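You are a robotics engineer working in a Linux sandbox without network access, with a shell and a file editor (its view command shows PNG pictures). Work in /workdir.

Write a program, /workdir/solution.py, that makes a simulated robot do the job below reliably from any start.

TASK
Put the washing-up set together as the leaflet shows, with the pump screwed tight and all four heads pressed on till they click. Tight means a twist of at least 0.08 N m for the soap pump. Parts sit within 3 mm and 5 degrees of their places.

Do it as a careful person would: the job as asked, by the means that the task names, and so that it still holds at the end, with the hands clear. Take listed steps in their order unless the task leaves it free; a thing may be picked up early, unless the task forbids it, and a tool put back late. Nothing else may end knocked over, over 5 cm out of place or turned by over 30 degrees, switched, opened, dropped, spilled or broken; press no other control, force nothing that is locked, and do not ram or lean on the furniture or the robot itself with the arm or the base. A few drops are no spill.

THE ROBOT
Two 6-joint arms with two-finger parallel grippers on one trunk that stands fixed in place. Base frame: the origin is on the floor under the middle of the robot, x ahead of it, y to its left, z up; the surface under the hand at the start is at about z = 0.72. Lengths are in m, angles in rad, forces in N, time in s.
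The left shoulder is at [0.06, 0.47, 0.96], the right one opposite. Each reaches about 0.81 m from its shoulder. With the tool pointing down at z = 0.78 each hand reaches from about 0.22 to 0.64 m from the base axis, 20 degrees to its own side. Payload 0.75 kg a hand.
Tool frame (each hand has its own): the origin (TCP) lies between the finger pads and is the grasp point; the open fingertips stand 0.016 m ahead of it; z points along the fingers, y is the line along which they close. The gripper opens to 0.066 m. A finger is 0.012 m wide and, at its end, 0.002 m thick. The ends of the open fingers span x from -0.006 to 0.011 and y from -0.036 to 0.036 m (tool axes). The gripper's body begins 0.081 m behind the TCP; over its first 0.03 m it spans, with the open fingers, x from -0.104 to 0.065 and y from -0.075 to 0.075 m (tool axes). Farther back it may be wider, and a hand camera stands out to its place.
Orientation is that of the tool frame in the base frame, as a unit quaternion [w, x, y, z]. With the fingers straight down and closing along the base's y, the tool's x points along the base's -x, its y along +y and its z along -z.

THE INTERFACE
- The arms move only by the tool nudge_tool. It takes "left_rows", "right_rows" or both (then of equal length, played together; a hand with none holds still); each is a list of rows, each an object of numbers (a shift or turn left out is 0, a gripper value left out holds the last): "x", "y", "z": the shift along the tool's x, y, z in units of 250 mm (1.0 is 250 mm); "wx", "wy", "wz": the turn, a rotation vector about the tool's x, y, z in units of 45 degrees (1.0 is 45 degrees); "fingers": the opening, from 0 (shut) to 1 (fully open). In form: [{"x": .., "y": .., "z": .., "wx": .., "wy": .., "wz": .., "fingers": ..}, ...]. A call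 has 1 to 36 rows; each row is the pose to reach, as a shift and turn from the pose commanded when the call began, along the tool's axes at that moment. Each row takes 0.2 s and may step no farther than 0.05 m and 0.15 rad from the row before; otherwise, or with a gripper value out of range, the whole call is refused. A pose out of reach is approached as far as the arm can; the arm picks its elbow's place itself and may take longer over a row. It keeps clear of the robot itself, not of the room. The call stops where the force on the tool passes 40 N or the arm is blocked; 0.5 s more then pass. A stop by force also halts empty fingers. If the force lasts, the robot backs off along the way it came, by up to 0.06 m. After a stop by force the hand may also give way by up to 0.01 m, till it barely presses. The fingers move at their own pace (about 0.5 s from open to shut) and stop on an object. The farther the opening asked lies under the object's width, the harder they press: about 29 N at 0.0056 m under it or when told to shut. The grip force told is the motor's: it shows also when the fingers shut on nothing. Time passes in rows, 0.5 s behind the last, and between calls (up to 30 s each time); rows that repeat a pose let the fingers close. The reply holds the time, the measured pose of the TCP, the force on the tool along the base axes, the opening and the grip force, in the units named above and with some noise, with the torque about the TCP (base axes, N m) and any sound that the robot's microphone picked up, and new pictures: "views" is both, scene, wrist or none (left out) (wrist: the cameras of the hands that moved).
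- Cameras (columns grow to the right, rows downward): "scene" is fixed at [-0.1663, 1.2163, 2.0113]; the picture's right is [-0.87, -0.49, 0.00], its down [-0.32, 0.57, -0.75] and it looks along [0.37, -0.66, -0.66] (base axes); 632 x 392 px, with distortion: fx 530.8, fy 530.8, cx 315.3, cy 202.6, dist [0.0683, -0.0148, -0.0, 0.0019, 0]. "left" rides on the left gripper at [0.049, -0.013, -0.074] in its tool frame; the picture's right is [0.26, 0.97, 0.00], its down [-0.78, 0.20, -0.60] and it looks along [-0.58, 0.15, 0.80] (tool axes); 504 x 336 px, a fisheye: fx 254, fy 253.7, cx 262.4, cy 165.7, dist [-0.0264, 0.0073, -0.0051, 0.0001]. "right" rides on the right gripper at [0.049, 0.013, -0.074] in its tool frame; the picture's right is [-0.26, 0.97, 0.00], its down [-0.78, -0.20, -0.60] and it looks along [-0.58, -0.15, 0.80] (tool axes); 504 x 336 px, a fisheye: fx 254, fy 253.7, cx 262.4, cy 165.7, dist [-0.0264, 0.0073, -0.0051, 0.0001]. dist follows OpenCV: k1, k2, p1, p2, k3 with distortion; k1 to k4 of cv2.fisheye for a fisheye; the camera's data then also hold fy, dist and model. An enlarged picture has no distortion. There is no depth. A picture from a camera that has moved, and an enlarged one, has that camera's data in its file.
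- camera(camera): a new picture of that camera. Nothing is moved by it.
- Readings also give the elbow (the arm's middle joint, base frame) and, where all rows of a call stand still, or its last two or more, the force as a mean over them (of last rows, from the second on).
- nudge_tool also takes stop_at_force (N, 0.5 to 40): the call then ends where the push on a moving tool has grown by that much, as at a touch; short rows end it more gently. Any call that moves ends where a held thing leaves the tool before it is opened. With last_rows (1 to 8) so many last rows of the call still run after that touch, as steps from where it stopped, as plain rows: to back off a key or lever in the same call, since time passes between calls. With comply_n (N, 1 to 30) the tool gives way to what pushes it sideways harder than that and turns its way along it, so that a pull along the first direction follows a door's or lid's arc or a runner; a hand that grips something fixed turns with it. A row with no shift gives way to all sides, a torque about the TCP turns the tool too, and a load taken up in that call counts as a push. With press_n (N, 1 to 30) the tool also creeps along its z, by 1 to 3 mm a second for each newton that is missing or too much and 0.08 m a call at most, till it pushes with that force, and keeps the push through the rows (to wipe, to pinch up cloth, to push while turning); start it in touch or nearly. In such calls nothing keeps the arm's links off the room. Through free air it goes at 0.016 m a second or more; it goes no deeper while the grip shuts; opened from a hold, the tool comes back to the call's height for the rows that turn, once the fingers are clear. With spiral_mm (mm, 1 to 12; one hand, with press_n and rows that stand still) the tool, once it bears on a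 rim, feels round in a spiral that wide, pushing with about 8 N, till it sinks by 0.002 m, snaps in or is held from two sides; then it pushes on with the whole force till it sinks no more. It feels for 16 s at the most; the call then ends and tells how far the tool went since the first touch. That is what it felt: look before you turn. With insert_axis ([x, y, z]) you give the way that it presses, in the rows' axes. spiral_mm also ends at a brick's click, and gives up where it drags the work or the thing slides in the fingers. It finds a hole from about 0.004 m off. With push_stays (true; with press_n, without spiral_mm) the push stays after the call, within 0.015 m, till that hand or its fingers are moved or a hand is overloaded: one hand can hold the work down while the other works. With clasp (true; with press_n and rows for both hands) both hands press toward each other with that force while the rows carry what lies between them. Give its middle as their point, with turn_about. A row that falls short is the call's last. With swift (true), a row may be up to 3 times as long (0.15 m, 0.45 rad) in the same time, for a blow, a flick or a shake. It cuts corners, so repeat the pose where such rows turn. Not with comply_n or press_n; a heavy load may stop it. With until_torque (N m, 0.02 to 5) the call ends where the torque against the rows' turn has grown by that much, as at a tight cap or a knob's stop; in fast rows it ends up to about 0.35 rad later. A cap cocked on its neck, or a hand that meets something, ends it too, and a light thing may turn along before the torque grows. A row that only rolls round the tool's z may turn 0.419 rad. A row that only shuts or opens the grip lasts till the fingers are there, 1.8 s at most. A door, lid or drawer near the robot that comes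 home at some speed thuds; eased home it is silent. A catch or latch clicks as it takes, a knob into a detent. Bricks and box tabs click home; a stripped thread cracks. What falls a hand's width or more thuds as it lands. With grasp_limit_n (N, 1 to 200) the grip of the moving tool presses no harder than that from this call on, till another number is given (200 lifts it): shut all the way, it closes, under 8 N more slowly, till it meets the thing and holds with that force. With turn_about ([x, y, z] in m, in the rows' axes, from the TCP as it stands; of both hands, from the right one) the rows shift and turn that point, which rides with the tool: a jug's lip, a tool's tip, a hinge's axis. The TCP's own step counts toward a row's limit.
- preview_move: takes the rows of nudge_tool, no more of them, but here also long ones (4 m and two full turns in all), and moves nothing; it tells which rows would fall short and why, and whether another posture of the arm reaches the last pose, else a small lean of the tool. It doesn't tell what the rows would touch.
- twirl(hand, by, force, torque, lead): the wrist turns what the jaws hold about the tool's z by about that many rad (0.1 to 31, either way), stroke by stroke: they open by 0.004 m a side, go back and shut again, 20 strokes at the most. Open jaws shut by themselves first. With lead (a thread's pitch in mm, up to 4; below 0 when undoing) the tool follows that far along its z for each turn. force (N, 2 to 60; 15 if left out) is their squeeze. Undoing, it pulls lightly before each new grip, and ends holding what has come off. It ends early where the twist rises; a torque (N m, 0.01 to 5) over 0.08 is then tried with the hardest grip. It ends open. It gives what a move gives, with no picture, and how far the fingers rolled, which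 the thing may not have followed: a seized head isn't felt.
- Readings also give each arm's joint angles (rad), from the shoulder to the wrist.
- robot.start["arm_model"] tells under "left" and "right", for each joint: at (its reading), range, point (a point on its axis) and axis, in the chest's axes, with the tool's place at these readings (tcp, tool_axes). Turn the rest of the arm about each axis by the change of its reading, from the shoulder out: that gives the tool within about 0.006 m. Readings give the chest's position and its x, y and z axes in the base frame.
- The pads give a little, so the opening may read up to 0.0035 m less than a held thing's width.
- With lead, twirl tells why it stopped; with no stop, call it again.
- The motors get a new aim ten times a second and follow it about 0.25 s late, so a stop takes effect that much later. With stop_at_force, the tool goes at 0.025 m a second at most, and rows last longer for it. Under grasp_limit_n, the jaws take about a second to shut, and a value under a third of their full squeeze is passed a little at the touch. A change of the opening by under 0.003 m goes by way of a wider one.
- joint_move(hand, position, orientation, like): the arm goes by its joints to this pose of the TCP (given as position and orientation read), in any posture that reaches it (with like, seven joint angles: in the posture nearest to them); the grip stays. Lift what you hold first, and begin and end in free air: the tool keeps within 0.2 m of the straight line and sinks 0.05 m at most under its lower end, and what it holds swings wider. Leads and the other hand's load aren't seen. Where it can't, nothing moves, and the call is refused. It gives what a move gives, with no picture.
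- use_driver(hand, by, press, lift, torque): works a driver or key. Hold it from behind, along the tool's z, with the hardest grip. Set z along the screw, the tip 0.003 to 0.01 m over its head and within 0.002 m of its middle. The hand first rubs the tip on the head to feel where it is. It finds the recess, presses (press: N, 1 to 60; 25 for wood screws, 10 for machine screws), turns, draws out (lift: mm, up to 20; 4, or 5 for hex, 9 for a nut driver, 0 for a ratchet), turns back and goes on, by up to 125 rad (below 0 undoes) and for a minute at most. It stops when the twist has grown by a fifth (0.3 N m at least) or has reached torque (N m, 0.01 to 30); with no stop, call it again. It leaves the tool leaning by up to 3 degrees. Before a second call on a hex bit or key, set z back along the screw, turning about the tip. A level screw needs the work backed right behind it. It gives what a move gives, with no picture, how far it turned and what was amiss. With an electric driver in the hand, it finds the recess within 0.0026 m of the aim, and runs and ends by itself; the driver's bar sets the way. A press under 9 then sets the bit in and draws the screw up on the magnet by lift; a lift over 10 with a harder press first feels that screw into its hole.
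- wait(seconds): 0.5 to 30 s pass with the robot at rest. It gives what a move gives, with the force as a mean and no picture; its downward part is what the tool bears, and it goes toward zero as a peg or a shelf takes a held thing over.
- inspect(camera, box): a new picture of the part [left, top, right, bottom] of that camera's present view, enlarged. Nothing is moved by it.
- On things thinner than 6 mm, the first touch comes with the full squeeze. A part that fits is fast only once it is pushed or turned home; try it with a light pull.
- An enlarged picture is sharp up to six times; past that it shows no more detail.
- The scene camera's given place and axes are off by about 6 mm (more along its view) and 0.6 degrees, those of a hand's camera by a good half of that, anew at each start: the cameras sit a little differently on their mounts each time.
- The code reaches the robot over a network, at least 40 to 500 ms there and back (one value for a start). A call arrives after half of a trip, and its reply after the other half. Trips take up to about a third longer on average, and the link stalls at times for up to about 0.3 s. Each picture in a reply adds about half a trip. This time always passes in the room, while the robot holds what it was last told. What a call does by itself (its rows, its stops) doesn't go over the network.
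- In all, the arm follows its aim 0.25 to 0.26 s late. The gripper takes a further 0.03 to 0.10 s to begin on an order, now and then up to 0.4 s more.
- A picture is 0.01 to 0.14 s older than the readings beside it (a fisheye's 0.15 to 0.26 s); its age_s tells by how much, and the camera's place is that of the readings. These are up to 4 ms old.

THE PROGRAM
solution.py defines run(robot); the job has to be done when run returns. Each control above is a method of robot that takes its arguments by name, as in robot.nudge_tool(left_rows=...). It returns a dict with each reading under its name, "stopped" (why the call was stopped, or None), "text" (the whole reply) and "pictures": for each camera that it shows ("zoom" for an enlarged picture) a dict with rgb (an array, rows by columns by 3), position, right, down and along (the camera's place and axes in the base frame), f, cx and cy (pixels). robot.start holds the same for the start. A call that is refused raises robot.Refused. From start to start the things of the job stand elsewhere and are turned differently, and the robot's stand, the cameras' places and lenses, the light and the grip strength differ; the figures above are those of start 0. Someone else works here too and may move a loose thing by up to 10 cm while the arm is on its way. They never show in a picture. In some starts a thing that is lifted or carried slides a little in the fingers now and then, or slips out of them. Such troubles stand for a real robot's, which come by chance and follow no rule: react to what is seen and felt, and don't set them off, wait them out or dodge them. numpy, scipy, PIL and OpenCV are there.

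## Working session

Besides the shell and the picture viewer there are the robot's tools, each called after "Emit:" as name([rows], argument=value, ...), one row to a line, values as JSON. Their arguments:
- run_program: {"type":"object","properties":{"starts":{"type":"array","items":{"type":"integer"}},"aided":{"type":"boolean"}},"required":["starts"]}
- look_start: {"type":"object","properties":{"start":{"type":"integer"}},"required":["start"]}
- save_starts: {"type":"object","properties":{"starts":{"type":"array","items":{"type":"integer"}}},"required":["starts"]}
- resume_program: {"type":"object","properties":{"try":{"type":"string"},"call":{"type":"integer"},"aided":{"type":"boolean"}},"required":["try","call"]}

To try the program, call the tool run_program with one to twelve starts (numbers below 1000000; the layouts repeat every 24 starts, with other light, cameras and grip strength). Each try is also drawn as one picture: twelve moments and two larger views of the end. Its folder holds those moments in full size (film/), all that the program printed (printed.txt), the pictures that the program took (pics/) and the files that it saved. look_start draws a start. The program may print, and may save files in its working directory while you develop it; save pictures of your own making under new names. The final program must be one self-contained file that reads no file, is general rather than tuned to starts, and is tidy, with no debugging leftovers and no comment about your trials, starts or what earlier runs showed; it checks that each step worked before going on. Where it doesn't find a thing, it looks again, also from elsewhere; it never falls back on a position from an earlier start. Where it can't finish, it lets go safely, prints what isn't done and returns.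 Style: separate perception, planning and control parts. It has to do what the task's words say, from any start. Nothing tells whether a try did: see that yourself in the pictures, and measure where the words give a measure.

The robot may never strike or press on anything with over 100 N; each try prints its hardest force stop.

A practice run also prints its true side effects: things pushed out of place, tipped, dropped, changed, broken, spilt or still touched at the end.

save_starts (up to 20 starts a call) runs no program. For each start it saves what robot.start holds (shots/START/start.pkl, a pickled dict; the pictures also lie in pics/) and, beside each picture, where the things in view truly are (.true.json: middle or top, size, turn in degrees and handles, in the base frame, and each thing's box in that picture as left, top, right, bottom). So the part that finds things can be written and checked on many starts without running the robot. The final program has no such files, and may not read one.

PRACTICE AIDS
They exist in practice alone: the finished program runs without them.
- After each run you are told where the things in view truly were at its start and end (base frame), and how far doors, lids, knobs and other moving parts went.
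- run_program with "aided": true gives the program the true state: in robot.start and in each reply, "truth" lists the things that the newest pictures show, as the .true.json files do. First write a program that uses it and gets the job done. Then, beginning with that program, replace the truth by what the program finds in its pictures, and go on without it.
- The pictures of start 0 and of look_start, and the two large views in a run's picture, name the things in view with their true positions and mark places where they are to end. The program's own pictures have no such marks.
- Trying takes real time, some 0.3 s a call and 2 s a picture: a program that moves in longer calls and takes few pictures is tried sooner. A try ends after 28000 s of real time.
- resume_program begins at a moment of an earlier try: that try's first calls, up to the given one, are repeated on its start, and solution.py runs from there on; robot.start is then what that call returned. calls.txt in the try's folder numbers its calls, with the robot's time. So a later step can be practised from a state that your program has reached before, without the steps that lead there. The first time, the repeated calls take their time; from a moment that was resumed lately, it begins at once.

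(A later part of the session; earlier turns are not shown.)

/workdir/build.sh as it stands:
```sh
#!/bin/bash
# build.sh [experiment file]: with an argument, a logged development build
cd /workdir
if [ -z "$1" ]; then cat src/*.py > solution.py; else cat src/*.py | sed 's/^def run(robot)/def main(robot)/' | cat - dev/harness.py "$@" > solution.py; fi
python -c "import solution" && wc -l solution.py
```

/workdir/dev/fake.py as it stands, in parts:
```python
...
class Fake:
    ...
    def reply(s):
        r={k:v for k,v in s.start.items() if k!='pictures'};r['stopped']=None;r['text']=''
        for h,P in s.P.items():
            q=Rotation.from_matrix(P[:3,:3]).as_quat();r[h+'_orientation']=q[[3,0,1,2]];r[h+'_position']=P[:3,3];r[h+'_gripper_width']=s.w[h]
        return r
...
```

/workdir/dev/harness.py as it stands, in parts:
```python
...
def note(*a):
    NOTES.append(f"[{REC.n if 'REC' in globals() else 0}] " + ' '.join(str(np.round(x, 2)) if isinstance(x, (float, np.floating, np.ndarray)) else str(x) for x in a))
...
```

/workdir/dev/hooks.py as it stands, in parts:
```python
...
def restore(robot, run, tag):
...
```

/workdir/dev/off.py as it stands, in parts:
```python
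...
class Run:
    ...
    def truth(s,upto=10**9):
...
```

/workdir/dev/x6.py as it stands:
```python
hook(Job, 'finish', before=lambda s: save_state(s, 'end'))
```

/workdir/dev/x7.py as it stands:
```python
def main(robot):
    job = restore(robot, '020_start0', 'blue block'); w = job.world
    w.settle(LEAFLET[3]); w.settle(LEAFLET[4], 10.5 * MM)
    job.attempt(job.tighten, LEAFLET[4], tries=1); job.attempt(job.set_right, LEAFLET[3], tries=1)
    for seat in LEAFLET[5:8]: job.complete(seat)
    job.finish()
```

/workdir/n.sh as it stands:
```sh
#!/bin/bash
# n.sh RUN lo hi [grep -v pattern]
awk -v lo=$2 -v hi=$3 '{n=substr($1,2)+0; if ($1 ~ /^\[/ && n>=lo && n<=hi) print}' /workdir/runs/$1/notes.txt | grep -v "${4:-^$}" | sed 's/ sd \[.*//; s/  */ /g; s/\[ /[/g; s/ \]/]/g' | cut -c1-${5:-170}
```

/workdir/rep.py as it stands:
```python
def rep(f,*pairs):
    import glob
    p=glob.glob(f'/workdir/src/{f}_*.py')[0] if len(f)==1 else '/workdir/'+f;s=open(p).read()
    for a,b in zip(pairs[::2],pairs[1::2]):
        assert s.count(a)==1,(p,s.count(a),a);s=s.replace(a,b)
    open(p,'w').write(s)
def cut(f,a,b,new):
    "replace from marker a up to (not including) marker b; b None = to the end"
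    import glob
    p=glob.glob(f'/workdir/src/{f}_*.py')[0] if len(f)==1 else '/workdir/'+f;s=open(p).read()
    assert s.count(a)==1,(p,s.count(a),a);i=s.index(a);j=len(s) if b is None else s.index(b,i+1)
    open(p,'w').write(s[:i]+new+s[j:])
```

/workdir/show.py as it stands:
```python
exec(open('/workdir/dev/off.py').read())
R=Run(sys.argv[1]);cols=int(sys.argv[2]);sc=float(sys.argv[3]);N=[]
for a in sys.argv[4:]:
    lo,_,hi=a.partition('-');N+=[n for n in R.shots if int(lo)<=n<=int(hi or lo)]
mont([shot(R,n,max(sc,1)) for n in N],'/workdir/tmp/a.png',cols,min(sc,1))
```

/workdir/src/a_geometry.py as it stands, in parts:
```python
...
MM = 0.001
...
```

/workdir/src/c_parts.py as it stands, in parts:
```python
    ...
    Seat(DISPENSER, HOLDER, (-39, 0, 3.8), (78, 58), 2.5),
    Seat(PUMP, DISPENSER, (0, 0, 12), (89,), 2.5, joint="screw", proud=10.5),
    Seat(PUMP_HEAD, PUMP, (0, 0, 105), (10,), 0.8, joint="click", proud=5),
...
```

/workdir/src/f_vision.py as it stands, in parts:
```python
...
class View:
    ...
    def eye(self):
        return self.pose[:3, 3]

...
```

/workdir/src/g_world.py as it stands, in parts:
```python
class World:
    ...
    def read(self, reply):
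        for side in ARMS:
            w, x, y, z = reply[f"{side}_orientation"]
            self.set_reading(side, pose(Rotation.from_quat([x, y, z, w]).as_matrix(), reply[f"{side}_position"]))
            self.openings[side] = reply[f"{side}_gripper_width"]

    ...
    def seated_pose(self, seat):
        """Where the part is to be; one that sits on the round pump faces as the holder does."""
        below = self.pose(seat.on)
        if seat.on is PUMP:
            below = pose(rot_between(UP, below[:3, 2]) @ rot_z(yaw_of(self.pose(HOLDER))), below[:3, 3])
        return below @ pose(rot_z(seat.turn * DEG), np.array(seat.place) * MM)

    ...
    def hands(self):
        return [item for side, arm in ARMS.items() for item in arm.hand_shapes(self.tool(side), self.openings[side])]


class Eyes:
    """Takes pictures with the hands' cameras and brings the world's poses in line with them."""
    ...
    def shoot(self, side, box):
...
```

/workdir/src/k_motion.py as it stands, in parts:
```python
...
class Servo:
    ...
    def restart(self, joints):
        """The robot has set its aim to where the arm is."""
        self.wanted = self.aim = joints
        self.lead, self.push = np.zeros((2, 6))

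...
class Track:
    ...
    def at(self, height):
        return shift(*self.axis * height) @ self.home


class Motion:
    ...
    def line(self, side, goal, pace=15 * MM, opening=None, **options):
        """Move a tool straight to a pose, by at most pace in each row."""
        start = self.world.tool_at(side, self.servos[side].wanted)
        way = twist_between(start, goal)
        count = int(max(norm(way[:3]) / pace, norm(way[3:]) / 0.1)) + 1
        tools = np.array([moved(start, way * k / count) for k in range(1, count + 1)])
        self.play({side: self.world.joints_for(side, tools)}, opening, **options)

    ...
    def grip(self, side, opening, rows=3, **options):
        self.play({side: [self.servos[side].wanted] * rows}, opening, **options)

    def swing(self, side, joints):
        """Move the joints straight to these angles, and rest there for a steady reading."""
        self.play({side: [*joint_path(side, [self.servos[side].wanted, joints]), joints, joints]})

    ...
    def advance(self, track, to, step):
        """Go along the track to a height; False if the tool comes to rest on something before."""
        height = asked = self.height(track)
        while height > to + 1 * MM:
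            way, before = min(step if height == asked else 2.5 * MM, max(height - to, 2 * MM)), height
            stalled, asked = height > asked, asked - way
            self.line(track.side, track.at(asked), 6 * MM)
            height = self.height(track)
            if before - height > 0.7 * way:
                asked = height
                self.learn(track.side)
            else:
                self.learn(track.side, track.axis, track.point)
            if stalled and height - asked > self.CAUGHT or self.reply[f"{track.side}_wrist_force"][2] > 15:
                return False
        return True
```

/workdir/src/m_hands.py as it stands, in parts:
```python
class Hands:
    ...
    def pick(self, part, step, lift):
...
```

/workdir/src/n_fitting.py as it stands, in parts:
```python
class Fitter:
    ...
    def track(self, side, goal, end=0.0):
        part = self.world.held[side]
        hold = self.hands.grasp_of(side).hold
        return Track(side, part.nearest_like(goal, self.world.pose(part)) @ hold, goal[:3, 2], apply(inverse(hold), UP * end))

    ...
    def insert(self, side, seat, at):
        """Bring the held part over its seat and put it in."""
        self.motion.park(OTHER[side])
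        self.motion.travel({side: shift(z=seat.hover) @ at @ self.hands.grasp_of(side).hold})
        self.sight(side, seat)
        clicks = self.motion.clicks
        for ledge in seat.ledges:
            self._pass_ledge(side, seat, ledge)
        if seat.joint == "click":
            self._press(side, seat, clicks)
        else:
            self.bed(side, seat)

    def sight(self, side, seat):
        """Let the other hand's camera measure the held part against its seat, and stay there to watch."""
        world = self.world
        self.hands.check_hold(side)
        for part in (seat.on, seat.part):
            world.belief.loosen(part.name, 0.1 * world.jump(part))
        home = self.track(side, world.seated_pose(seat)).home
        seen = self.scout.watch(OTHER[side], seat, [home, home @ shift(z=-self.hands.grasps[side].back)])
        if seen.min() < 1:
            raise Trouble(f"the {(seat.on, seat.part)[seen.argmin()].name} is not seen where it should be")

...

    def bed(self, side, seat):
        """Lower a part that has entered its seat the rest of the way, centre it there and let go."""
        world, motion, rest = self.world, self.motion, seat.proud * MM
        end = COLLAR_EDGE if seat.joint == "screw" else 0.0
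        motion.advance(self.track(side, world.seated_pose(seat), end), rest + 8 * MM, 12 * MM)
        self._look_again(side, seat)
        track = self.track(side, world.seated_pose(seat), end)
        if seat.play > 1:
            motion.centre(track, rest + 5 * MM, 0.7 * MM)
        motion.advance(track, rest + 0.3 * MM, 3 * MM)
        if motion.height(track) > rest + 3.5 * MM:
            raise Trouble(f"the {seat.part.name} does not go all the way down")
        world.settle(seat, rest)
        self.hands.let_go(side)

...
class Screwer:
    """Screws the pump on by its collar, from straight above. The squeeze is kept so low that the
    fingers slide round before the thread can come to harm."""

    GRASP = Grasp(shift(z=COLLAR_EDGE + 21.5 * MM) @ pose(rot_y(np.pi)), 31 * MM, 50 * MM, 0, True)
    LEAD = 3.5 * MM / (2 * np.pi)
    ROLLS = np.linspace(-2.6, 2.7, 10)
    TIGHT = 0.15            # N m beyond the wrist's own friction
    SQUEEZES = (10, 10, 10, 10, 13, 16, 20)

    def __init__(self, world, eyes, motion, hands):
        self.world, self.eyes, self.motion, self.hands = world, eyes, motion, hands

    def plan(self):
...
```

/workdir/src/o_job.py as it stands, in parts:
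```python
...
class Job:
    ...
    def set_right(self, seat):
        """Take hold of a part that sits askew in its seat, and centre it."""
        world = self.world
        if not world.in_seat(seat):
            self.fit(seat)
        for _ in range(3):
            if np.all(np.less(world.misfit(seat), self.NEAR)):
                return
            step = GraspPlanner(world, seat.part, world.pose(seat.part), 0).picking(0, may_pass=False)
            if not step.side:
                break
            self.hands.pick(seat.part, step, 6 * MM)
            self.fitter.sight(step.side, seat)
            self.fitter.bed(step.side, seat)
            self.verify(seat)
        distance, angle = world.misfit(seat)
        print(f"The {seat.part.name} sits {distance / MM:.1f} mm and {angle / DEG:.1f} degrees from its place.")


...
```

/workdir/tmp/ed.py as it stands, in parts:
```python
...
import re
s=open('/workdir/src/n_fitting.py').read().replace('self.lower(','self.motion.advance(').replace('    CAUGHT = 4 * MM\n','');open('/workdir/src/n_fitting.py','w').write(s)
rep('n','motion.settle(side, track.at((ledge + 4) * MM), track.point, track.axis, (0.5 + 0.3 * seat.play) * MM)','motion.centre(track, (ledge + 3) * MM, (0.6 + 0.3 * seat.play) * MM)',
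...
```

```bash
cd /workdir; ./n.sh 024_start0 449 484 "zzz" 150; python show.py 024_start0 4 0.7 453-482; python - <<'E'
exec(open('/workdir/dev/off.py').read())
R=Run('024_start0')
for n in R.shots:
    T=R.truth(n);print(n,[(T[k][0]['centre'], T[k][0]['yaw'], T[k][0]['tilt']) for k in ('soap pump', 'green soap dispenser', 'white sponge holder')])
print(R.calls[451][2]['text'])
E
```

```text
[449] swing 0.24 lag 0.35 M 0.03 [388.14 7.61 849.3] [-8.9, 12.0, -0.4]
[450] swing -0.34 lag 0.18 M 0.08 [387.03 7.01 848.4] [-10.0, 12.9, -0.1]
[451] swing -0.93 lag 1.2 M 0.17 [388.87 9.31 847.98] [3.7, -4.1, 6.0]
[452] grip left 45.0 -> 45.0 0.0
[453] grip left 39.0 -> 39.0 0.1
[454] line l miss [0.04 -0.97 5.79] [-0.4 -0.2 -0.2] z 891.96 F [1.2, -2.3, -5.1]
[456] see l dispenser q 0.64 sur 2.12 d [0.86 -0. 0.39 -0.1 -0.29 -1.07]
[456] see l pump q 0.66 sur 1.68 d [-0.02 0.29 0.89 -0.33 -0.2 0.16]
[458] see l dispenser q 0.62 sur 4.86 d [-0.76 -1.04 -0.06 0.05 -0.03 0.45]
[458] see l pump q 0.58 sur 1.19 d [-0.21 -0.07 -0.01 -0.13 0.05 0.27]
[458] TIGHT [0.5 0.1 1.4] [0. 0.4 0.] [1.1 1.4 0.1] [0.5 -1.1 -10.]
[458] PLAN dispenser exact 0.4 l p[0 0 73] a10 t9
[460] see l dispenser q 0.61 sur 1.52 d [0.05 -0.48 0.24 -0.03 -0.01 0.18]
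[461] line l miss [1.04 1.19 1.18] [0. -0. 0.] z 860.96 F [-0.4, 1.1, 3.9]
[461] lower to 41.3 h 39.99 lat [1.08 0.99 -0.12]
[462] line l miss [0.33 0.49 0.45] [0. -0. -0.] z 847.55 F [0.6, -0.5, 2.3]
[463] line l miss [-0.31 -0. 0.32] [-0.1 0.1 -0.] z 834.34 F [-0.1, 0.6, 3.7]
[464] line l miss [0.81 -2.89 2.24] [-0.7 -0.4 -0.1] z 819.25 F [-7.9, 10.9, 1.5]
[464] lower to 0.0 h -1.59 lat [0.87 -3.15 0.52]
[465] see l dispenser q 0.68 sur 0.8 d [0.36 -0.02 0.21 0.06 -0.43 0.54]
[466] line l miss [-0.36 3.02 -0.3] [0.8 0.1 -0.] z 821.82 F [11.4, -15.6, -3.9]
[467] line l miss [-0.68 -0.57 -0.25] [-0.3 0.2 -0.2] z 821.75 F [5.1, -8.4, -6.0]
[468] grip left 0.0 -> 47.4 28.9
[469] line l miss [0.91 -0.55 5.52] [-0.2 -0.1 0.3] z 822.64 F [5.8, -6.2, -4.4]
[470] see l dispenser q 0.57 sur 1.98 d [0.83 -2.09 -0.27 -2.06 -0.73 -0.25]
[471] see l dispenser q 0.62 sur 0.52 d [0.47 -0.34 0.02 -0.3 -0.38 0.04]
[471] view r head 49 pitch 65 d 0.22 room 24 [0.43 0.99 1.17 1.15 1.52 -0.67]
[473] see r holder q 0.64 sur 2.68 d [-0.51 1.03 0.19 -0.33 -0.17 -0.75]
[473] see r dispenser q 0.65 sur 5.46 d [-0.07 -1.65 0.79 -0.04 0.72 -0.2]
[473] view r head -26 pitch 45 d 0.35 room 74 [1.24 0.01 1.91 -0.29 0.81 0.9]
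[475] see r holder q 0.64 sur 1.75 d [0.42 -0.41 0.27 0.13 0.06 -0.18]
[475] see r dispenser q 0.7 sur 12.55 d [-0.75 2.01 0.16 1.32 0.37 0.15]
[475] lower to 8.0 h 5.82 lat [1.32 0.59 -0.01]
[476] see l dispenser q 0.6 sur 0.95 d [-0.1 0.66 -0.25 0.5 0.01 0.1]
[477] see r holder q 0.66 sur 0.1 d [-0.08 -0.02 -0.02 -0.01 0.04 -0.02]
[477] see r dispenser q 0.72 sur 0.91 d [-0.21 -0.07 0.38 -0.08 -0.01 -0.]
[478] line l miss [0.09 -0.29 -0.9] [-0. -0.4 0.3] z 829.21 F [12.3, -16.5, -5.6]
[479] line l miss [-0.59 0.71 -3.16] [0.3 0.2 0.] z 829.39 F [7.4, -9.5, -2.5]
[480] line l miss [-0.15 0.54 -4.44] [-0. 0.1 -0.5] z 828.16 F [-6.5, 10.4, 0.3]
[481] line l miss [0.31 0.5 -5.33] [-0.1 0.2 0.4] z 826.55 F [0.9, -2.3, 1.9]
[481] CAUGHT to 0.3 h 4.05 lat [0.05 0.43 -0.]
[481] TROUBLE the dispenser does not go all the way down
[482] line l miss [1.88 -1.59 0.74] [-0.5 -0.5 0.1] z 849.29 F [1.7, -1.6, -8.5]
[483] line l miss [0.75 0.26 0.25] [0.1 -0.2 -0.2] z 873.29 F [1.0, -1.5, -9.0]
[484] line l miss [-0.73 -0.83 -0.81] [0. 0.2 -0.2] z 897.84 F [0.8, -2.5, -7.9]
378 [([0.388, 0.007, 0.816], 88.0, 0), ([0.388, 0.007, 0.786], -63.0, 0), ([0.369, 0.041, 0.763], 118.0, 0)]
383 [([0.388, 0.007, 0.816], 88.0, 0), ([0.388, 0.007, 0.786], -63.0, 0), ([0.369, 0.041, 0.763], 118.0, 0)]
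386 [([0.388, 0.007, 0.816], 88.0, 0), ([0.388, 0.007, 0.786], -63.0, 0), ([0.369, 0.041, 0.763], 118.0, 0)]
407 [([0.387, 0.007, 0.813], 143.0, 0), ([0.387, 0.007, 0.786], -71.0, 0), ([0.369, 0.041, 0.763], 117.0, 0)]
425 [([0.387, 0.007, 0.811], -162.0, 0), ([0.387, 0.007, 0.786], -71.0, 0), ([0.369, 0.041, 0.763], 117.0, 0)]
442 [([0.387, 0.007, 0.808], -106.0, 0), ([0.387, 0.007, 0.786], -71.0, 0), ([0.369, 0.041, 0.763], 117.0, 0)]
456 [([0.386, 0.006, 0.807], 83.0, 0), ([0.386, 0.006, 0.786], -72.0, 0), ([0.369, 0.04, 0.763], 117.0, 0)]
458 [([0.386, 0.006, 0.807], 83.0, 0), ([0.386, 0.006, 0.786], -72.0, 0), ([0.369, 0.04, 0.763], 117.0, 0)]
460 [([0.386, 0.006, 0.807], 83.0, 0), ([0.386, 0.006, 0.786], -72.0, 0), ([0.369, 0.04, 0.763], 117.0, 0)]
465 [([0.386, 0.006, 0.807], 83.0, 0), ([0.386, 0.006, 0.786], -72.0, 0), ([0.369, 0.04, 0.763], 117.0, 0)]
470 [([0.386, 0.006, 0.808], 83.0, 0), ([0.386, 0.006, 0.788], -72.0, 0), ([0.368, 0.041, 0.763], 117.0, 0)]
471 [([0.386, 0.006, 0.808], 83.0, 0), ([0.386, 0.006, 0.788], -72.0, 0), ([0.368, 0.041, 0.763], 117.0, 0)]
473 [([0.386, 0.006, 0.81], 83.0, 0), ([0.386, 0.006, 0.79], -72.0, 0), ([0.369, 0.041, 0.763], 117.0, 0)]
475 [([0.386, 0.005, 0.813], 83.0, 0), ([0.386, 0.005, 0.793], -72.0, 0), ([0.369, 0.04, 0.763], 117.0, 0)]
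476 [([0.386, 0.005, 0.813], 83.0, 0), ([0.386, 0.005, 0.793], -72.0, 0), ([0.369, 0.04, 0.763], 117.0, 0)]
477 [([0.386, 0.005, 0.813], 83.0, 0), ([0.386, 0.005, 0.793], -72.0, 0), ([0.369, 0.04, 0.763], 117.0, 0)]
time_s: 888.2
left_position: [0.3906, 0.0149, 0.848]
left_orientation: [-0.021, 0.8, 0.6, 0.0]
left_wrist_force: [3.7, -4.1, 6.0]
left_mean force: [1.86, -2.14, 4.85]
left_moment: [0.15, 0.19, 0.17]
left_gripper_width: 0.03
left_grasp_force: 8.7
left_joint angles: [0.942, 0.92, 0.0, 0.808, -0.002, 1.457, -0.915]
left_elbow: [0.221, 0.248, 1.0941]
right_position: [0.3966, -0.404, 1.1092]
right_orientation: [0.092, -0.1, 0.991, 0.016]
right_wrist_force: [-0.6, 0.3, 0.5]
right_mean force: [-0.39, 0.38, 0.05]
right_moment: [0.0, 0.01, -0.01]
right_gripper_width: 0.039
right_grasp_force: 0.0
right_joint angles: [0.183, -0.168, 0.0, 1.606, 0.017, 1.517, -0.017]
right_elbow: [0.0678, -0.4678, 1.2661]
left joints allow a turn about the tool's z of: [2.094, -3.84]
chest position: [-0.0001, 0.0002, 0.96]
chest axes: [[1.0, 0.0, 0.0001], [0.0, 1.0, 0.0], [-0.0001, 0.0, 1.0]]
```

View /workdir/tmp/a.png

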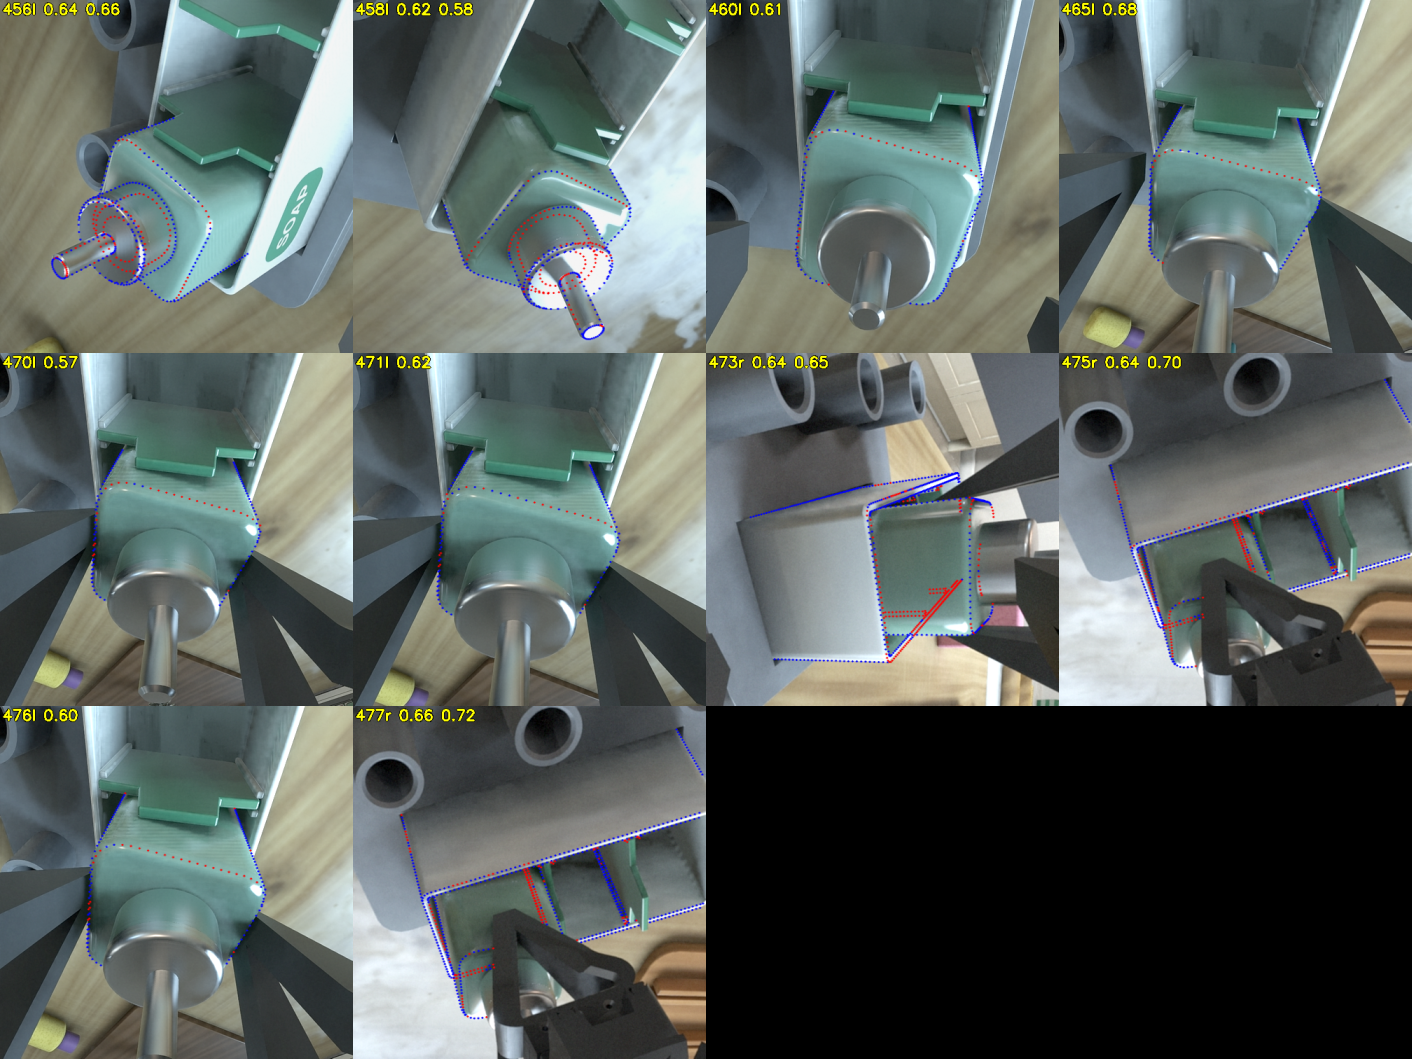

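```bash
cd /workdir; python - <<'E'
from rep import *
rep('c','(0, 0, 12), (89,), 2.5, joint="screw", proud=10.5)','(0, 0, 13.6), (87,), 2.5, joint="screw", proud=9)')
rep('n','LEAD = 3.5 * MM','LEAD = 3 * MM','''    def sight(self, side, seat):''','''    def adjust(self, side, seat):
        """Centre a part that has been gripped in its seat."""
        self.motion.line(side, self.track(side, self.world.seated_pose(seat)).at(2 * MM))
        self.sight(side, seat)
        self.bed(side, seat)

    def sight(self, side, seat):''')
s=open('src/n_fitting.py').read().replace('self.sight(','self._sight(').replace('def sight(','def _sight(').replace('self.bed(','self._bed(').replace('def bed(','def _bed(');open('src/n_fitting.py','w').write(s)
rep('o','''            self.hands.pick(seat.part, step, 6 * MM)
            self.fitter.sight(step.side, seat)
            self.fitter.bed(step.side, seat)
''','''            self.hands.pick(seat.part, step, 0)
            self.fitter.adjust(step.side, seat)
''')
rep('k','''            if stalled and height - asked > self.CAUGHT or self.reply[f"{track.side}_wrist_force"][2] > 15:
''','''            stuck = stalled and before - height < 0.35 * way and height - asked > self.CAUGHT
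            if stuck or self.reply[f"{track.side}_wrist_force"][2] > 15:
''')
E
cat > dev/x8.py <<'E'
def main(robot):
    job = restore(robot, '024_start0', 'tighten'); w = job.world; m = job.motion; side = 'left'
    st = REC.robot.start; w.read(st); servo = m.servos[side]; servo.restart(w.joints[side]); servo.aim = servo.wanted + servo.sag
    for squeeze in (10, 16, 200):
        m.grip(side, 0, 4, grasp_limit_n=squeeze)
        for k in range(8):
            m.swing(side, servo.wanted - 0.1 * np.eye(6)[5])
            if k % 4 == 3:
                job.eyes.shoot(side, Eyes.FINGERTIPS); T = REC.truth
                note([(T[k][0]['centre'], T[k][0]['yaw'], T[k][0]['tilt']) for k in ('soap pump', 'green soap dispenser', 'stone sink stand')])
E
./build.sh dev/hooks.py dev/x8.py; sed -n 450,452p runs/024_start0/calls.txt
```

```text
2793 solution.py
450 885.8 s nudge_tool
451 888.2 s nudge_tool
452 889.8 s nudge_tool
```

Emit:
resume_program(try="024_start0", call=451, aided=true)

```text
start 0: the program ran to its end; ended at 913 s after 13 calls; force stops 0; side effects: st pump is still touched; picture: runs/025_start0/film.png
truly, at the start (base frame, m): stone sink stand middle [0.373, 0.003, 0.748], turned 129.0 degrees; white sponge holder middle [0.66, 0.41, 0.76], turned 174.0 degrees; green divider middle [0.493, 0.225, 0.768], turned -90.0 degrees; green divider middle [0.552, 0.225, 0.768], turned -90.0 degrees; green soap dispenser middle [0.376, 0.419, 0.744], turned 6.0 degrees; pink sponge block middle [0.37, 0.311, 0.762], turned 104.0 degrees; blue scouring block middle [0.621, 0.326, 0.771], turned 25.0 degrees; teal tipped brush handle middle [0.695, -0.385, 0.784], turned -90.0 degrees; orange tipped brush handle middle [0.695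, -0.225, 0.784], turned -90.0 degrees; purple tipped brush handle middle [0.695, -0.305, 0.784], turned -90.0 degrees; soap pump middle [0.562, 0.457, 0.736], turned 17.0 degrees; pump head middle [0.595, 0.152, 0.73], turned -121.0 degrees; teal bottle brush head middle [0.538, -0.256, 0.764], turned 35.0 degrees; orange pot brush head middle [0.556, -0.471, 0.745], turned 179.0 degrees; purple sponge head middle [0.395, -0.287, 0.739], turned 77.0 degrees; beech drying board middle [0.6, 0.295, 0.749], turned -90.0 degrees
truly, at the end (base frame, m): stone sink stand middle [0.345, 0.028, 0.748], turned 117.0 degrees; white sponge holder middle [0.368, 0.041, 0.763], turned 117.0 degrees; green divider middle [0.372, 0.031, 0.775], turned 27.0 degrees; green divider middle [0.355, 0.065, 0.775], turned -153.0 degrees; green soap dispenser middle [0.382, 0.007, 0.788], turned -63.0 degrees; pink sponge block middle [0.37, 0.311, 0.762], turned 104.0 degrees; blue scouring block middle [0.622, 0.325, 0.771], turned 25.0 degrees; teal tipped brush handle middle [0.695, -0.385, 0.784], turned -90.0 degrees; orange tipped brush handle middle [0.695, -0.225, 0.784], turned -90.0 degrees; purple tipped brush handle middle [0.695, -0.305, 0.784], turned -90.0 degrees; soap pump middle [0.381, 0.007, 0.808], turned 92.0 degrees; pump head middle [0.595, 0.152, 0.73], turned -121.0 degrees; teal bottle brush head middle [0.538, -0.256, 0.764], turned 35.0 degrees; orange pot brush head middle [0.556, -0.471, 0.745], turned 179.0 degrees; purple sponge head middle [0.395, -0.287, 0.739], turned 77.0 degrees; beech drying board middle [0.601, 0.294, 0.749], turned -90.0 degrees
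ay
    raise Trouble(f"a move ended early: {cut_short}")
<run_path>.Trouble: a move ended early: stopped in row 3 (left hand): the held thing left the tool; the commanded pose is now the measured one

calls 388 real 176 in calls 27 cpu 1
```

```bash
cd /workdir; ./n.sh 025_start0 0 2000 "see\|line\|view" 200 | head -60
```

```text
[376] grip left 0.0 -> 30.0 8.2
[377] swing -1.01 lag -0.79 M 0.1 [388.98 9.28 847.7] [-7.5, 12.5, 1.8]
[378] swing -1.11 lag -1.03 M 0.05 [389.8 9.89 847.7] [-6.9, 10.9, 0.9]
[379] swing -1.21 lag -0.92 M 0.12 [391.01 10.48 847.61] [5.8, -5.3, 5.6]
[380] swing -1.31 lag -0.89 M 0.09 [392.34 11.39 847.71] [7.9, -8.4, 5.5]
[381] [([0.386, 0.005, 0.807], 83.0, 0), ([0.386, 0.005, 0.786], -72.0, 0), ([0.345, 0.028, 0.748], 117.0, 0)]
[382] swing -1.41 lag -0.99 M 0.04 [393.55 11.78 847.43] [6.0, -5.1, 4.6]
[383] swing -1.51 lag -1.1 M 0.03 [394.35 11.58 847.74] [-5.5, 10.5, 2.3]
[384] swing -1.61 lag -0.91 M 0.07 [394.75 11.48 848.26] [2.8, -1.7, 3.4]
[385] swing -1.71 lag -1.06 M 0.01 [395.77 12.18 848.45] [3.6, -1.1, 4.3]
[386] [([0.383, 0.006, 0.807], 86.0, 2), ([0.383, 0.006, 0.787], -69.0, 2), ([0.345, 0.028, 0.748], 117.0, 0)]
[387] grip left 0.0 -> 20.4 16.8
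[388] TEXT nudge_tool stopped in row 3 (left hand): the held thing left the tool; the commanded pose is now the measured one ['stopped in row 3 (left hand): the held thing left the tool; the commanded
[388] TROUBLE a move ended early: stopped in row 3 (left hand): the held thing left the tool; the commanded pose is now the measured one
[388] Traceback (most recent call last):
```

```bash
cd /workdir && wc -l src/*.py dev/hooks.py dev/x6.py dev/x7.py && cat src/o_job.py
```

```text
   125 src/a_geometry.py
   128 src/b_shape.py
   219 src/c_parts.py
    83 src/d_arm.py
    96 src/e_belief.py
   277 src/f_vision.py
   224 src/g_world.py
   154 src/h_finding.py
   236 src/i_routes.py
   239 src/j_grasps.py
   195 src/k_motion.py
   156 src/l_scout.py
   138 src/m_hands.py
   169 src/n_fitting.py
   219 src/o_job.py
    67 dev/hooks.py
     1 dev/x6.py
     6 dev/x7.py
  2732 total


# ======================================================================================
# Control: the job
# ======================================================================================

class Job:
    """Works through the leaflet."""

    DETOUR = 2.0
    NEAR = 2 * MM, 3.5 * DEG            # a part that is farther off its place is set right
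    ASTRAY = 9 * MM, 25 * DEG           # a part that is farther off is not in its seat at all

    def __init__(self, robot):
        self.world = World(robot.start)
        self.eyes, self.motion = Eyes(robot, self.world), Motion(robot, self.world)
        self.scout = Scout(self.world, self.eyes, self.motion)
        self.hands = Hands(self.world, self.eyes, self.motion)
        self.fitter = Fitter(self.world, self.eyes, self.motion, self.scout, self.hands)
        self.screwer = Screwer(self.world, self.eyes, self.motion, self.hands)
        self.to_do = list(LEAFLET)

    def work(self):
        for part in self.attempt(self.scout.take_stock, tries=3):
            with suppress(Trouble):
                self.attempt(self.scout.locate, part, tries=1)
        self.attempt(self.bring_stand_near)
        for seat in LEAFLET:
            self.complete(seat)
            self.to_do.remove(seat)

    def complete(self, seat):
        self.attempt(self.fit, seat, tries=7, then=self.check_stand)
        if seat.joint == "screw":
            self.attempt(self.tighten, seat, then=self.check_stand)
            seat = next(below for below in LEAFLET if below.part is seat.on)
        if seat.joint == "loose":
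            self.attempt(self.set_right, seat, then=self.check_stand)

    def attempt(self, action, *arguments, tries=5, then=None):
        """Do something; after each trouble get clear, do what is to be done then, and begin again."""
        for count in range(tries):
            try:
                if count and then:
                    then()
                return action(*arguments)
            except Trouble as trouble:
                print(f"Trouble: {trouble}.")
                self.recover()
                if count == tries - 1:
                    raise

    def recover(self):
        """Get the hands into free air, with whatever they still hold."""
        world, hands = self.world, self.hands
        for side in sorted(hands.grasps, key=lambda s: s in world.held):
            part = world.held.get(side)
            with suppress(Trouble):
                if part and hands.grips(side):
                    points = apply(world.pose(part), part.spots[0])
                    sunk = (Relief(world).layers[Relief.cells(points)][:, 4] - points[:, 2]).max()
                    self.motion.relax(side)
                    self.motion.rise(side, max(sunk + 20 * MM, 0))
                else:
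                    if part:
                        world.forget(part)
                    hands.let_go(side)

    def finish(self):
        """Put down what is still in a hand, and take the hands away."""
        for part in list(self.world.held.values()):
            with suppress(Trouble):
                self.attempt(self.clear_away, part, [self.world.pose(STAND)], tries=1)
        for side in [*ARMS, *ARMS]:
            with suppress(Trouble):
                self.motion.park(side)
        if self.to_do:
            print("Not done: " + ", ".join(f"{seat.part.name} on {seat.on.name}" for seat in self.to_do) + ".")
        else:
            print("The washing-up set is put together.")

    def check_stand(self):
        """See that the stand is still there, and in reach."""
        self.motion.park(*sorted(ARMS, key=lambda side: side in self.world.held))
        if self.world.held:
            self.scout.locate(STAND)
        else:
            self.bring_stand_near()

    def bring_stand_near(self):
        """Slide the stand to where both arms can work on it."""
        world = self.world
        self.scout.locate(STAND)
        for _ in range(2):
            goal = plan_stand(world)
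            if norm(goal - world.pose(STAND)[:2, 3]) < 20 * MM:
                return
            strays = [part for part in LOOSE if part not in world.riders(STAND)]
            for part in in_stands_way(world, goal, strays, 28 * MM):
                self.attempt(self.clear_away, part, stand_way(world, goal))
            step = GraspPlanner(world, STAND, world.pose(STAND), 0, exact=False).drawing(stand_way(world, goal)[-1])
            if not step.side:
                return
            self.hands.slide_stand(step, goal)
            self.scout.locate(STAND)

    def clear_away(self, part, keep_clear):
        if not self.world.holder_of(part):
            self.scout.locate(part)
        self.move_aside(part, *self.plan_aside(part, keep_clear))

    def plan_aside(self, part, keep_clear):
        places = free_places(self.world, part, keep_clear)
        for grasps in (grasps_of, makeshift_grasps_of):
            planner = GraspPlanner(self.world, part, places, 30 * MM, False, grasps)
            step = planner.picking(may_pass=False)
            if step.side:
                break
        return planner, step

    def move_aside(self, part, planner, step):
        if not self.world.holder_of(part):
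            if not step.side:
                raise Trouble(f"the {part.name} cannot be gripped where it lies")
            self.hands.pick(part, step, planner.LIFT)
        side = self.world.holder_of(part)
        step = planner.placing(side, self.hands.grasp_of(side))
        if not step.side:
            raise Trouble(f"there is no place to put the {part.name}")
        self.fitter.set_down(step.side, step.at)

    def fetch(self, seat):
        """Take the part up; one that lies awkwardly is first put in a better spot."""
        world, part = self.world, seat.part
        for detours in range(3):
            self.scout.locate(part)
            step = GraspPlanner(world, part, world.seated_pose(seat), seat.hover).picking()
            if step.cost > self.DETOUR + 1.5 + 2 * detours:
                planner, aside = self.plan_aside(part, [world.pose(STAND)])
                if aside.cost + self.DETOUR <= step.cost:
                    self.move_aside(part, planner, aside)
                    continue
            return self.hands.pick(part, step, GraspPlanner.LIFT)
        raise Trouble(f"there is no good grip for the {part.name}")

    def fit(self, seat):
        """Get a part into its seat, from wherever it is by now."""
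        world = self.world
        if not world.in_seat(seat):
            if not world.holder_of(seat.part):
                self.fetch(seat)
            step = self.make_ready(seat)
            self.fitter.insert(step.side, seat, step.at)
        self.verify(seat)

    def make_ready(self, seat):
        """Plan how the held part goes in, and pass it to the other hand if that is better."""
        world, hands, side = self.world, self.hands, self.world.holder_of(seat.part)
        planner = GraspPlanner(world, seat.part, world.seated_pose(seat), seat.hover)
        step = Step()
        if self.eyes.look(side, seat.part)[0]:
            step = planner.placing(side, hands.grasp_of(side))
            passing = planner.passing(side, hands.grasp_of(side), step.cost)
            if passing.side:
                hands.hand_over(side, passing)
                step = planner.placing(passing.side, hands.grasp_of(passing.side))
        if not step.side:
            self.clear_away(seat.part, [world.pose(STAND)])
            raise Trouble(f"the {seat.part.name} could not be fitted as it was held")
        return step

    def verify(self, seat):
        """Make sure that a part is in its seat, from where the cameras are or else from new viewpoints."""
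        world, focus = self.world, self.scout.joint_of(seat)
        seen = sum(self.eyes.look(side, seat.on, seat.part, focus=focus)[1] for side in ARMS)
        if seen < 2:
            seen = self.scout.watch(self.scout.free_side(world.middle(seat.part)), seat)[1]
        astray = np.any(np.subtract(world.misfit(seat), (seat.proud * MM, 0)) > self.ASTRAY)
        if (astray or not seen) and seat.joint != "click":
            world.belief.attach(seat.part.name, None)
            raise Trouble(f"the {seat.part.name} is not in its place")

    def tighten(self, seat):
        if not self.world.in_seat(seat):
            self.fit(seat)
        step = self.screwer.plan()
        if not step.side:
            raise Trouble("the pump cannot be reached from above")
        self.screwer.screw(seat, step)
        self.scout.watch(step.side, seat)
        if self.world.misfit(seat)[0] > 4 * MM:
            raise Trouble("the pump is tight before it is all the way down")

    def set_right(self, seat):
        """Take hold of a part that sits askew in its seat, and centre it."""
        world = self.world
        if not world.in_seat(seat):
            self.fit(seat)
        for _ in range(3):
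            if np.all(np.less(world.misfit(seat), self.NEAR)):
                return
            step = GraspPlanner(world, seat.part, world.pose(seat.part), 0).picking(0, may_pass=False)
            if not step.side:
                break
            self.hands.pick(seat.part, step, 0)
            self.fitter.adjust(step.side, seat)
            self.verify(seat)
        distance, angle = world.misfit(seat)
        print(f"The {seat.part.name} sits {distance / MM:.1f} mm and {angle / DEG:.1f} degrees from its place.")


def run(robot):
    job = Job(robot)
    try:
        job.work()
    except Trouble as trouble:
        print(f"Giving up: {trouble}.")
    finally:
        job.finish()
```

```bash
cd /workdir && cat src/n_fitting.py
```

```text
class Fitter:
    """Lowers held parts into their seats, feeling by the arm's lag whether they catch."""

    FEELING = ((0, 0), (0, 0), (1, 0), (-1, 0), (0, 1), (0, -1))

    def __init__(self, world, eyes, motion, scout, hands):
        self.world, self.eyes, self.motion, self.scout, self.hands = world, eyes, motion, scout, hands

    def track(self, side, goal, end=0.0):
        part = self.world.held[side]
        hold = self.hands.grasp_of(side).hold
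        return Track(side, part.nearest_like(goal, self.world.pose(part)) @ hold, goal[:3, 2], apply(inverse(hold), UP * end))

    def set_down(self, side, at):
        """Put the held part on the table; by touch alone if it is not clear how it sits in the fingers."""
        part = self.world.held[side]
        height = 30 * MM if self.eyes.look(side, part)[0] else 80 * MM
        self.motion.travel({side: shift(z=height) @ at @ self.hands.grasp_of(side).hold})
        step = 10 * MM if self.eyes.look(side, part)[0] else 4 * MM
        track = replace(self.track(side, at), axis=UP)
        if self.motion.advance(track, 5 * MM, step):
            self.motion.advance(track, -40 * MM, 3 * MM)
        self.hands.let_go(side)

    def insert(self, side, seat, at):
        """Bring the held part over its seat and put it in."""
        self.motion.park(OTHER[side])
        self.motion.travel({side: shift(z=seat.hover) @ at @ self.hands.grasp_of(side).hold})
        self._sight(side, seat)
        clicks = self.motion.clicks
        for ledge in seat.ledges:
            self._pass_ledge(side, seat, ledge)
        if seat.joint == "click":
            self._press(side, seat, clicks)
        else:
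            self._bed(side, seat)

    def adjust(self, side, seat):
        """Centre a part that has been gripped in its seat."""
        self.motion.line(side, self.track(side, self.world.seated_pose(seat)).at(2 * MM))
        self._sight(side, seat)
        self._bed(side, seat)

    def _sight(self, side, seat):
        """Let the other hand's camera measure the held part against its seat, and stay there to watch."""
        world = self.world
        self.hands.check_hold(side)
        for part in (seat.on, seat.part):
            world.belief.loosen(part.name, 0.1 * world.jump(part))
        home = self.track(side, world.seated_pose(seat)).home
        seen = self.scout.watch(OTHER[side], seat, [home, home @ shift(z=-self.hands.grasps[side].back)])
        if seen.min() < 1:
            raise Trouble(f"the {(seat.on, seat.part)[seen.argmin()].name} is not seen where it should be")

    def _look_again(self, side, seat):
        self.hands.check_hold(side)
        self.eyes.look(OTHER[side], seat.on, seat.part, focus=self.scout.joint_of(seat))

    def _pass_ledge(self, side, seat, ledge):
        motion = self.motion
        for offset in self.FEELING:
            goal = self.world.seated_pose(seat) @ shift(*np.multiply(offset, seat.play * MM))
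            track = self.track(side, goal, (seat.ledges[0] - ledge) * MM)
            motion.advance(track, (ledge + 5) * MM, 12 * MM)
            motion.centre(track, (ledge + 3) * MM, (0.6 + 0.3 * seat.play) * MM)
            if motion.advance(track, (ledge - 4) * MM, 3 * MM) or motion.height(track) < (ledge - 2.5) * MM:
                return
            motion.relax(side)
            motion.rise(side, 10 * MM)
            self._look_again(side, seat)
        raise Trouble(f"the {seat.part.name} does not go in")

    def _bed(self, side, seat):
        """Lower a part that has entered its seat the rest of the way, centre it there and let go."""
        world, motion, rest = self.world, self.motion, seat.proud * MM
        end = COLLAR_EDGE if seat.joint == "screw" else 0.0
        motion.advance(self.track(side, world.seated_pose(seat), end), rest + 8 * MM, 12 * MM)
        self._look_again(side, seat)
        track = self.track(side, world.seated_pose(seat), end)
        if seat.play > 1:
            motion.centre(track, rest + 5 * MM, 0.7 * MM)
        motion.advance(track, rest + 0.3 * MM, 3 * MM)
        if motion.height(track) > rest + 3.5 * MM:
            raise Trouble(f"the {seat.part.name} does not go all the way down")
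        world.settle(seat, rest)
        self.hands.let_go(side)

    def _press(self, side, seat, clicks):
        """Push harder and harder till a click is heard."""
        world, motion, arm, servo = self.world, self.motion, ARMS[side], self.motion.servos[side]
        track = self.track(side, world.seated_pose(seat))
        motion.advance(track, 0, 3 * MM)
        for force in (4, 8, 12, 16, 20, 24):
            if motion.clicks == clicks:
                servo.push = arm.jacobian(world.joints[side], track.point).T @ (-force * track.axis) / arm.STIFFNESS
                motion.play({side: [servo.wanted] * 2})
        motion.relax(side)
        if motion.clicks == clicks:
            raise Trouble(f"the {seat.part.name} does not click")
        world.settle(seat)
        self.hands.let_go(side)


class Screwer:
    """Screws the pump on by its collar, from straight above. The squeeze is kept so low that the
    fingers slide round before the thread can come to harm."""

    GRASP = Grasp(shift(z=COLLAR_EDGE + 21.5 * MM) @ pose(rot_y(np.pi)), 31 * MM, 50 * MM, 0, True)
    LEAD = 3 * MM / (2 * np.pi)
    ROLLS = np.linspace(-2.6, 2.7, 10)
    TIGHT = 0.15            # N m beyond the wrist's own friction
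    SQUEEZES = (10, 10, 10, 10, 13, 16, 20)

    def __init__(self, world, eyes, motion, hands):
        self.world, self.eyes, self.motion, self.hands = world, eyes, motion, hands

    def plan(self):
        return GraspPlanner(self.world, PUMP, self.world.pose(PUMP), 0, grasps=lambda _: [self.GRASP]).picking(0, False)

    def screw(self, seat, step):
        world, side = self.world, step.side
        self.hands.reach_as_planned(PUMP, step)
        for squeeze in self.SQUEEZES:
            self._wind_back(side)
            tight = self._stroke(side, squeeze)
            self.motion.relax(side)
            self.motion.grip(side, self.GRASP.opening)
            height = (world.pose(PUMP) - world.seated_pose(seat))[2, 3] - self.LEAD * np.ptp(self.ROLLS)
            world.belief.loosen(DISPENSER.name, spread((1.5, 1.5, 0), (0, 0, 6)))
            world.settle(seat, max(height, 0))
            if tight:
                return self.hands.let_go(side)
        raise Trouble("the pump does not get tight")

    def _joints(self, side, height, roll):
        """The joints with the tool so much higher, and the wrist at this angle."""
        joints = self.world.joints_for(side, shift(z=height) @ self.world.tool(side))
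        return np.r_[joints[:5], roll * ARMS[side].sign]

    def _wind_back(self, side):
        world, motion = self.world, self.motion
        motion.rise(side, 10 * MM)
        motion.swing(side, self._joints(side, 0, self.ROLLS[0] - 0.12))
        motion.learn(side)
        if not all(self.eyes.look(side, DISPENSER, PUMP)):
            raise Trouble("the pump is not on the dispenser")
        tool = world.tool(side)
        home = pose(rot_between(tool[:3, 2], -UP) @ tool[:3, :3], (world.pose(PUMP) @ self.GRASP.hold)[:3, 3])
        track = Track(side, home, UP, PINCH_POINT * UP)
        motion.centre(track, 4 * MM, 1 * MM, 3)
        motion.advance(track, 0.5 * MM, 5 * MM)
        motion.relax(side)

    def _stroke(self, side, squeeze):
        """Grip and turn as far as the wrist goes; tells whether the pump got tight."""
        motion = self.motion
        first, last = (self._joints(side, -self.LEAD * (roll - self.ROLLS[0]), roll) for roll in self.ROLLS[[0, -1]])
        motion.swing(side, first)
        idle = motion.reply[f"{side}_moment"][2]
        motion.grip(side, 0, 6, grasp_limit_n=squeeze)
        if not self.hands.grips(side):
            raise Trouble("the fingers did not get hold of the pump")
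        for joints in np.linspace(first, last, len(self.ROLLS))[1:]:
            motion.swing(side, joints)
            if motion.reply[f"{side}_moment"][2] - idle > self.TIGHT:
                return True
        return False
```

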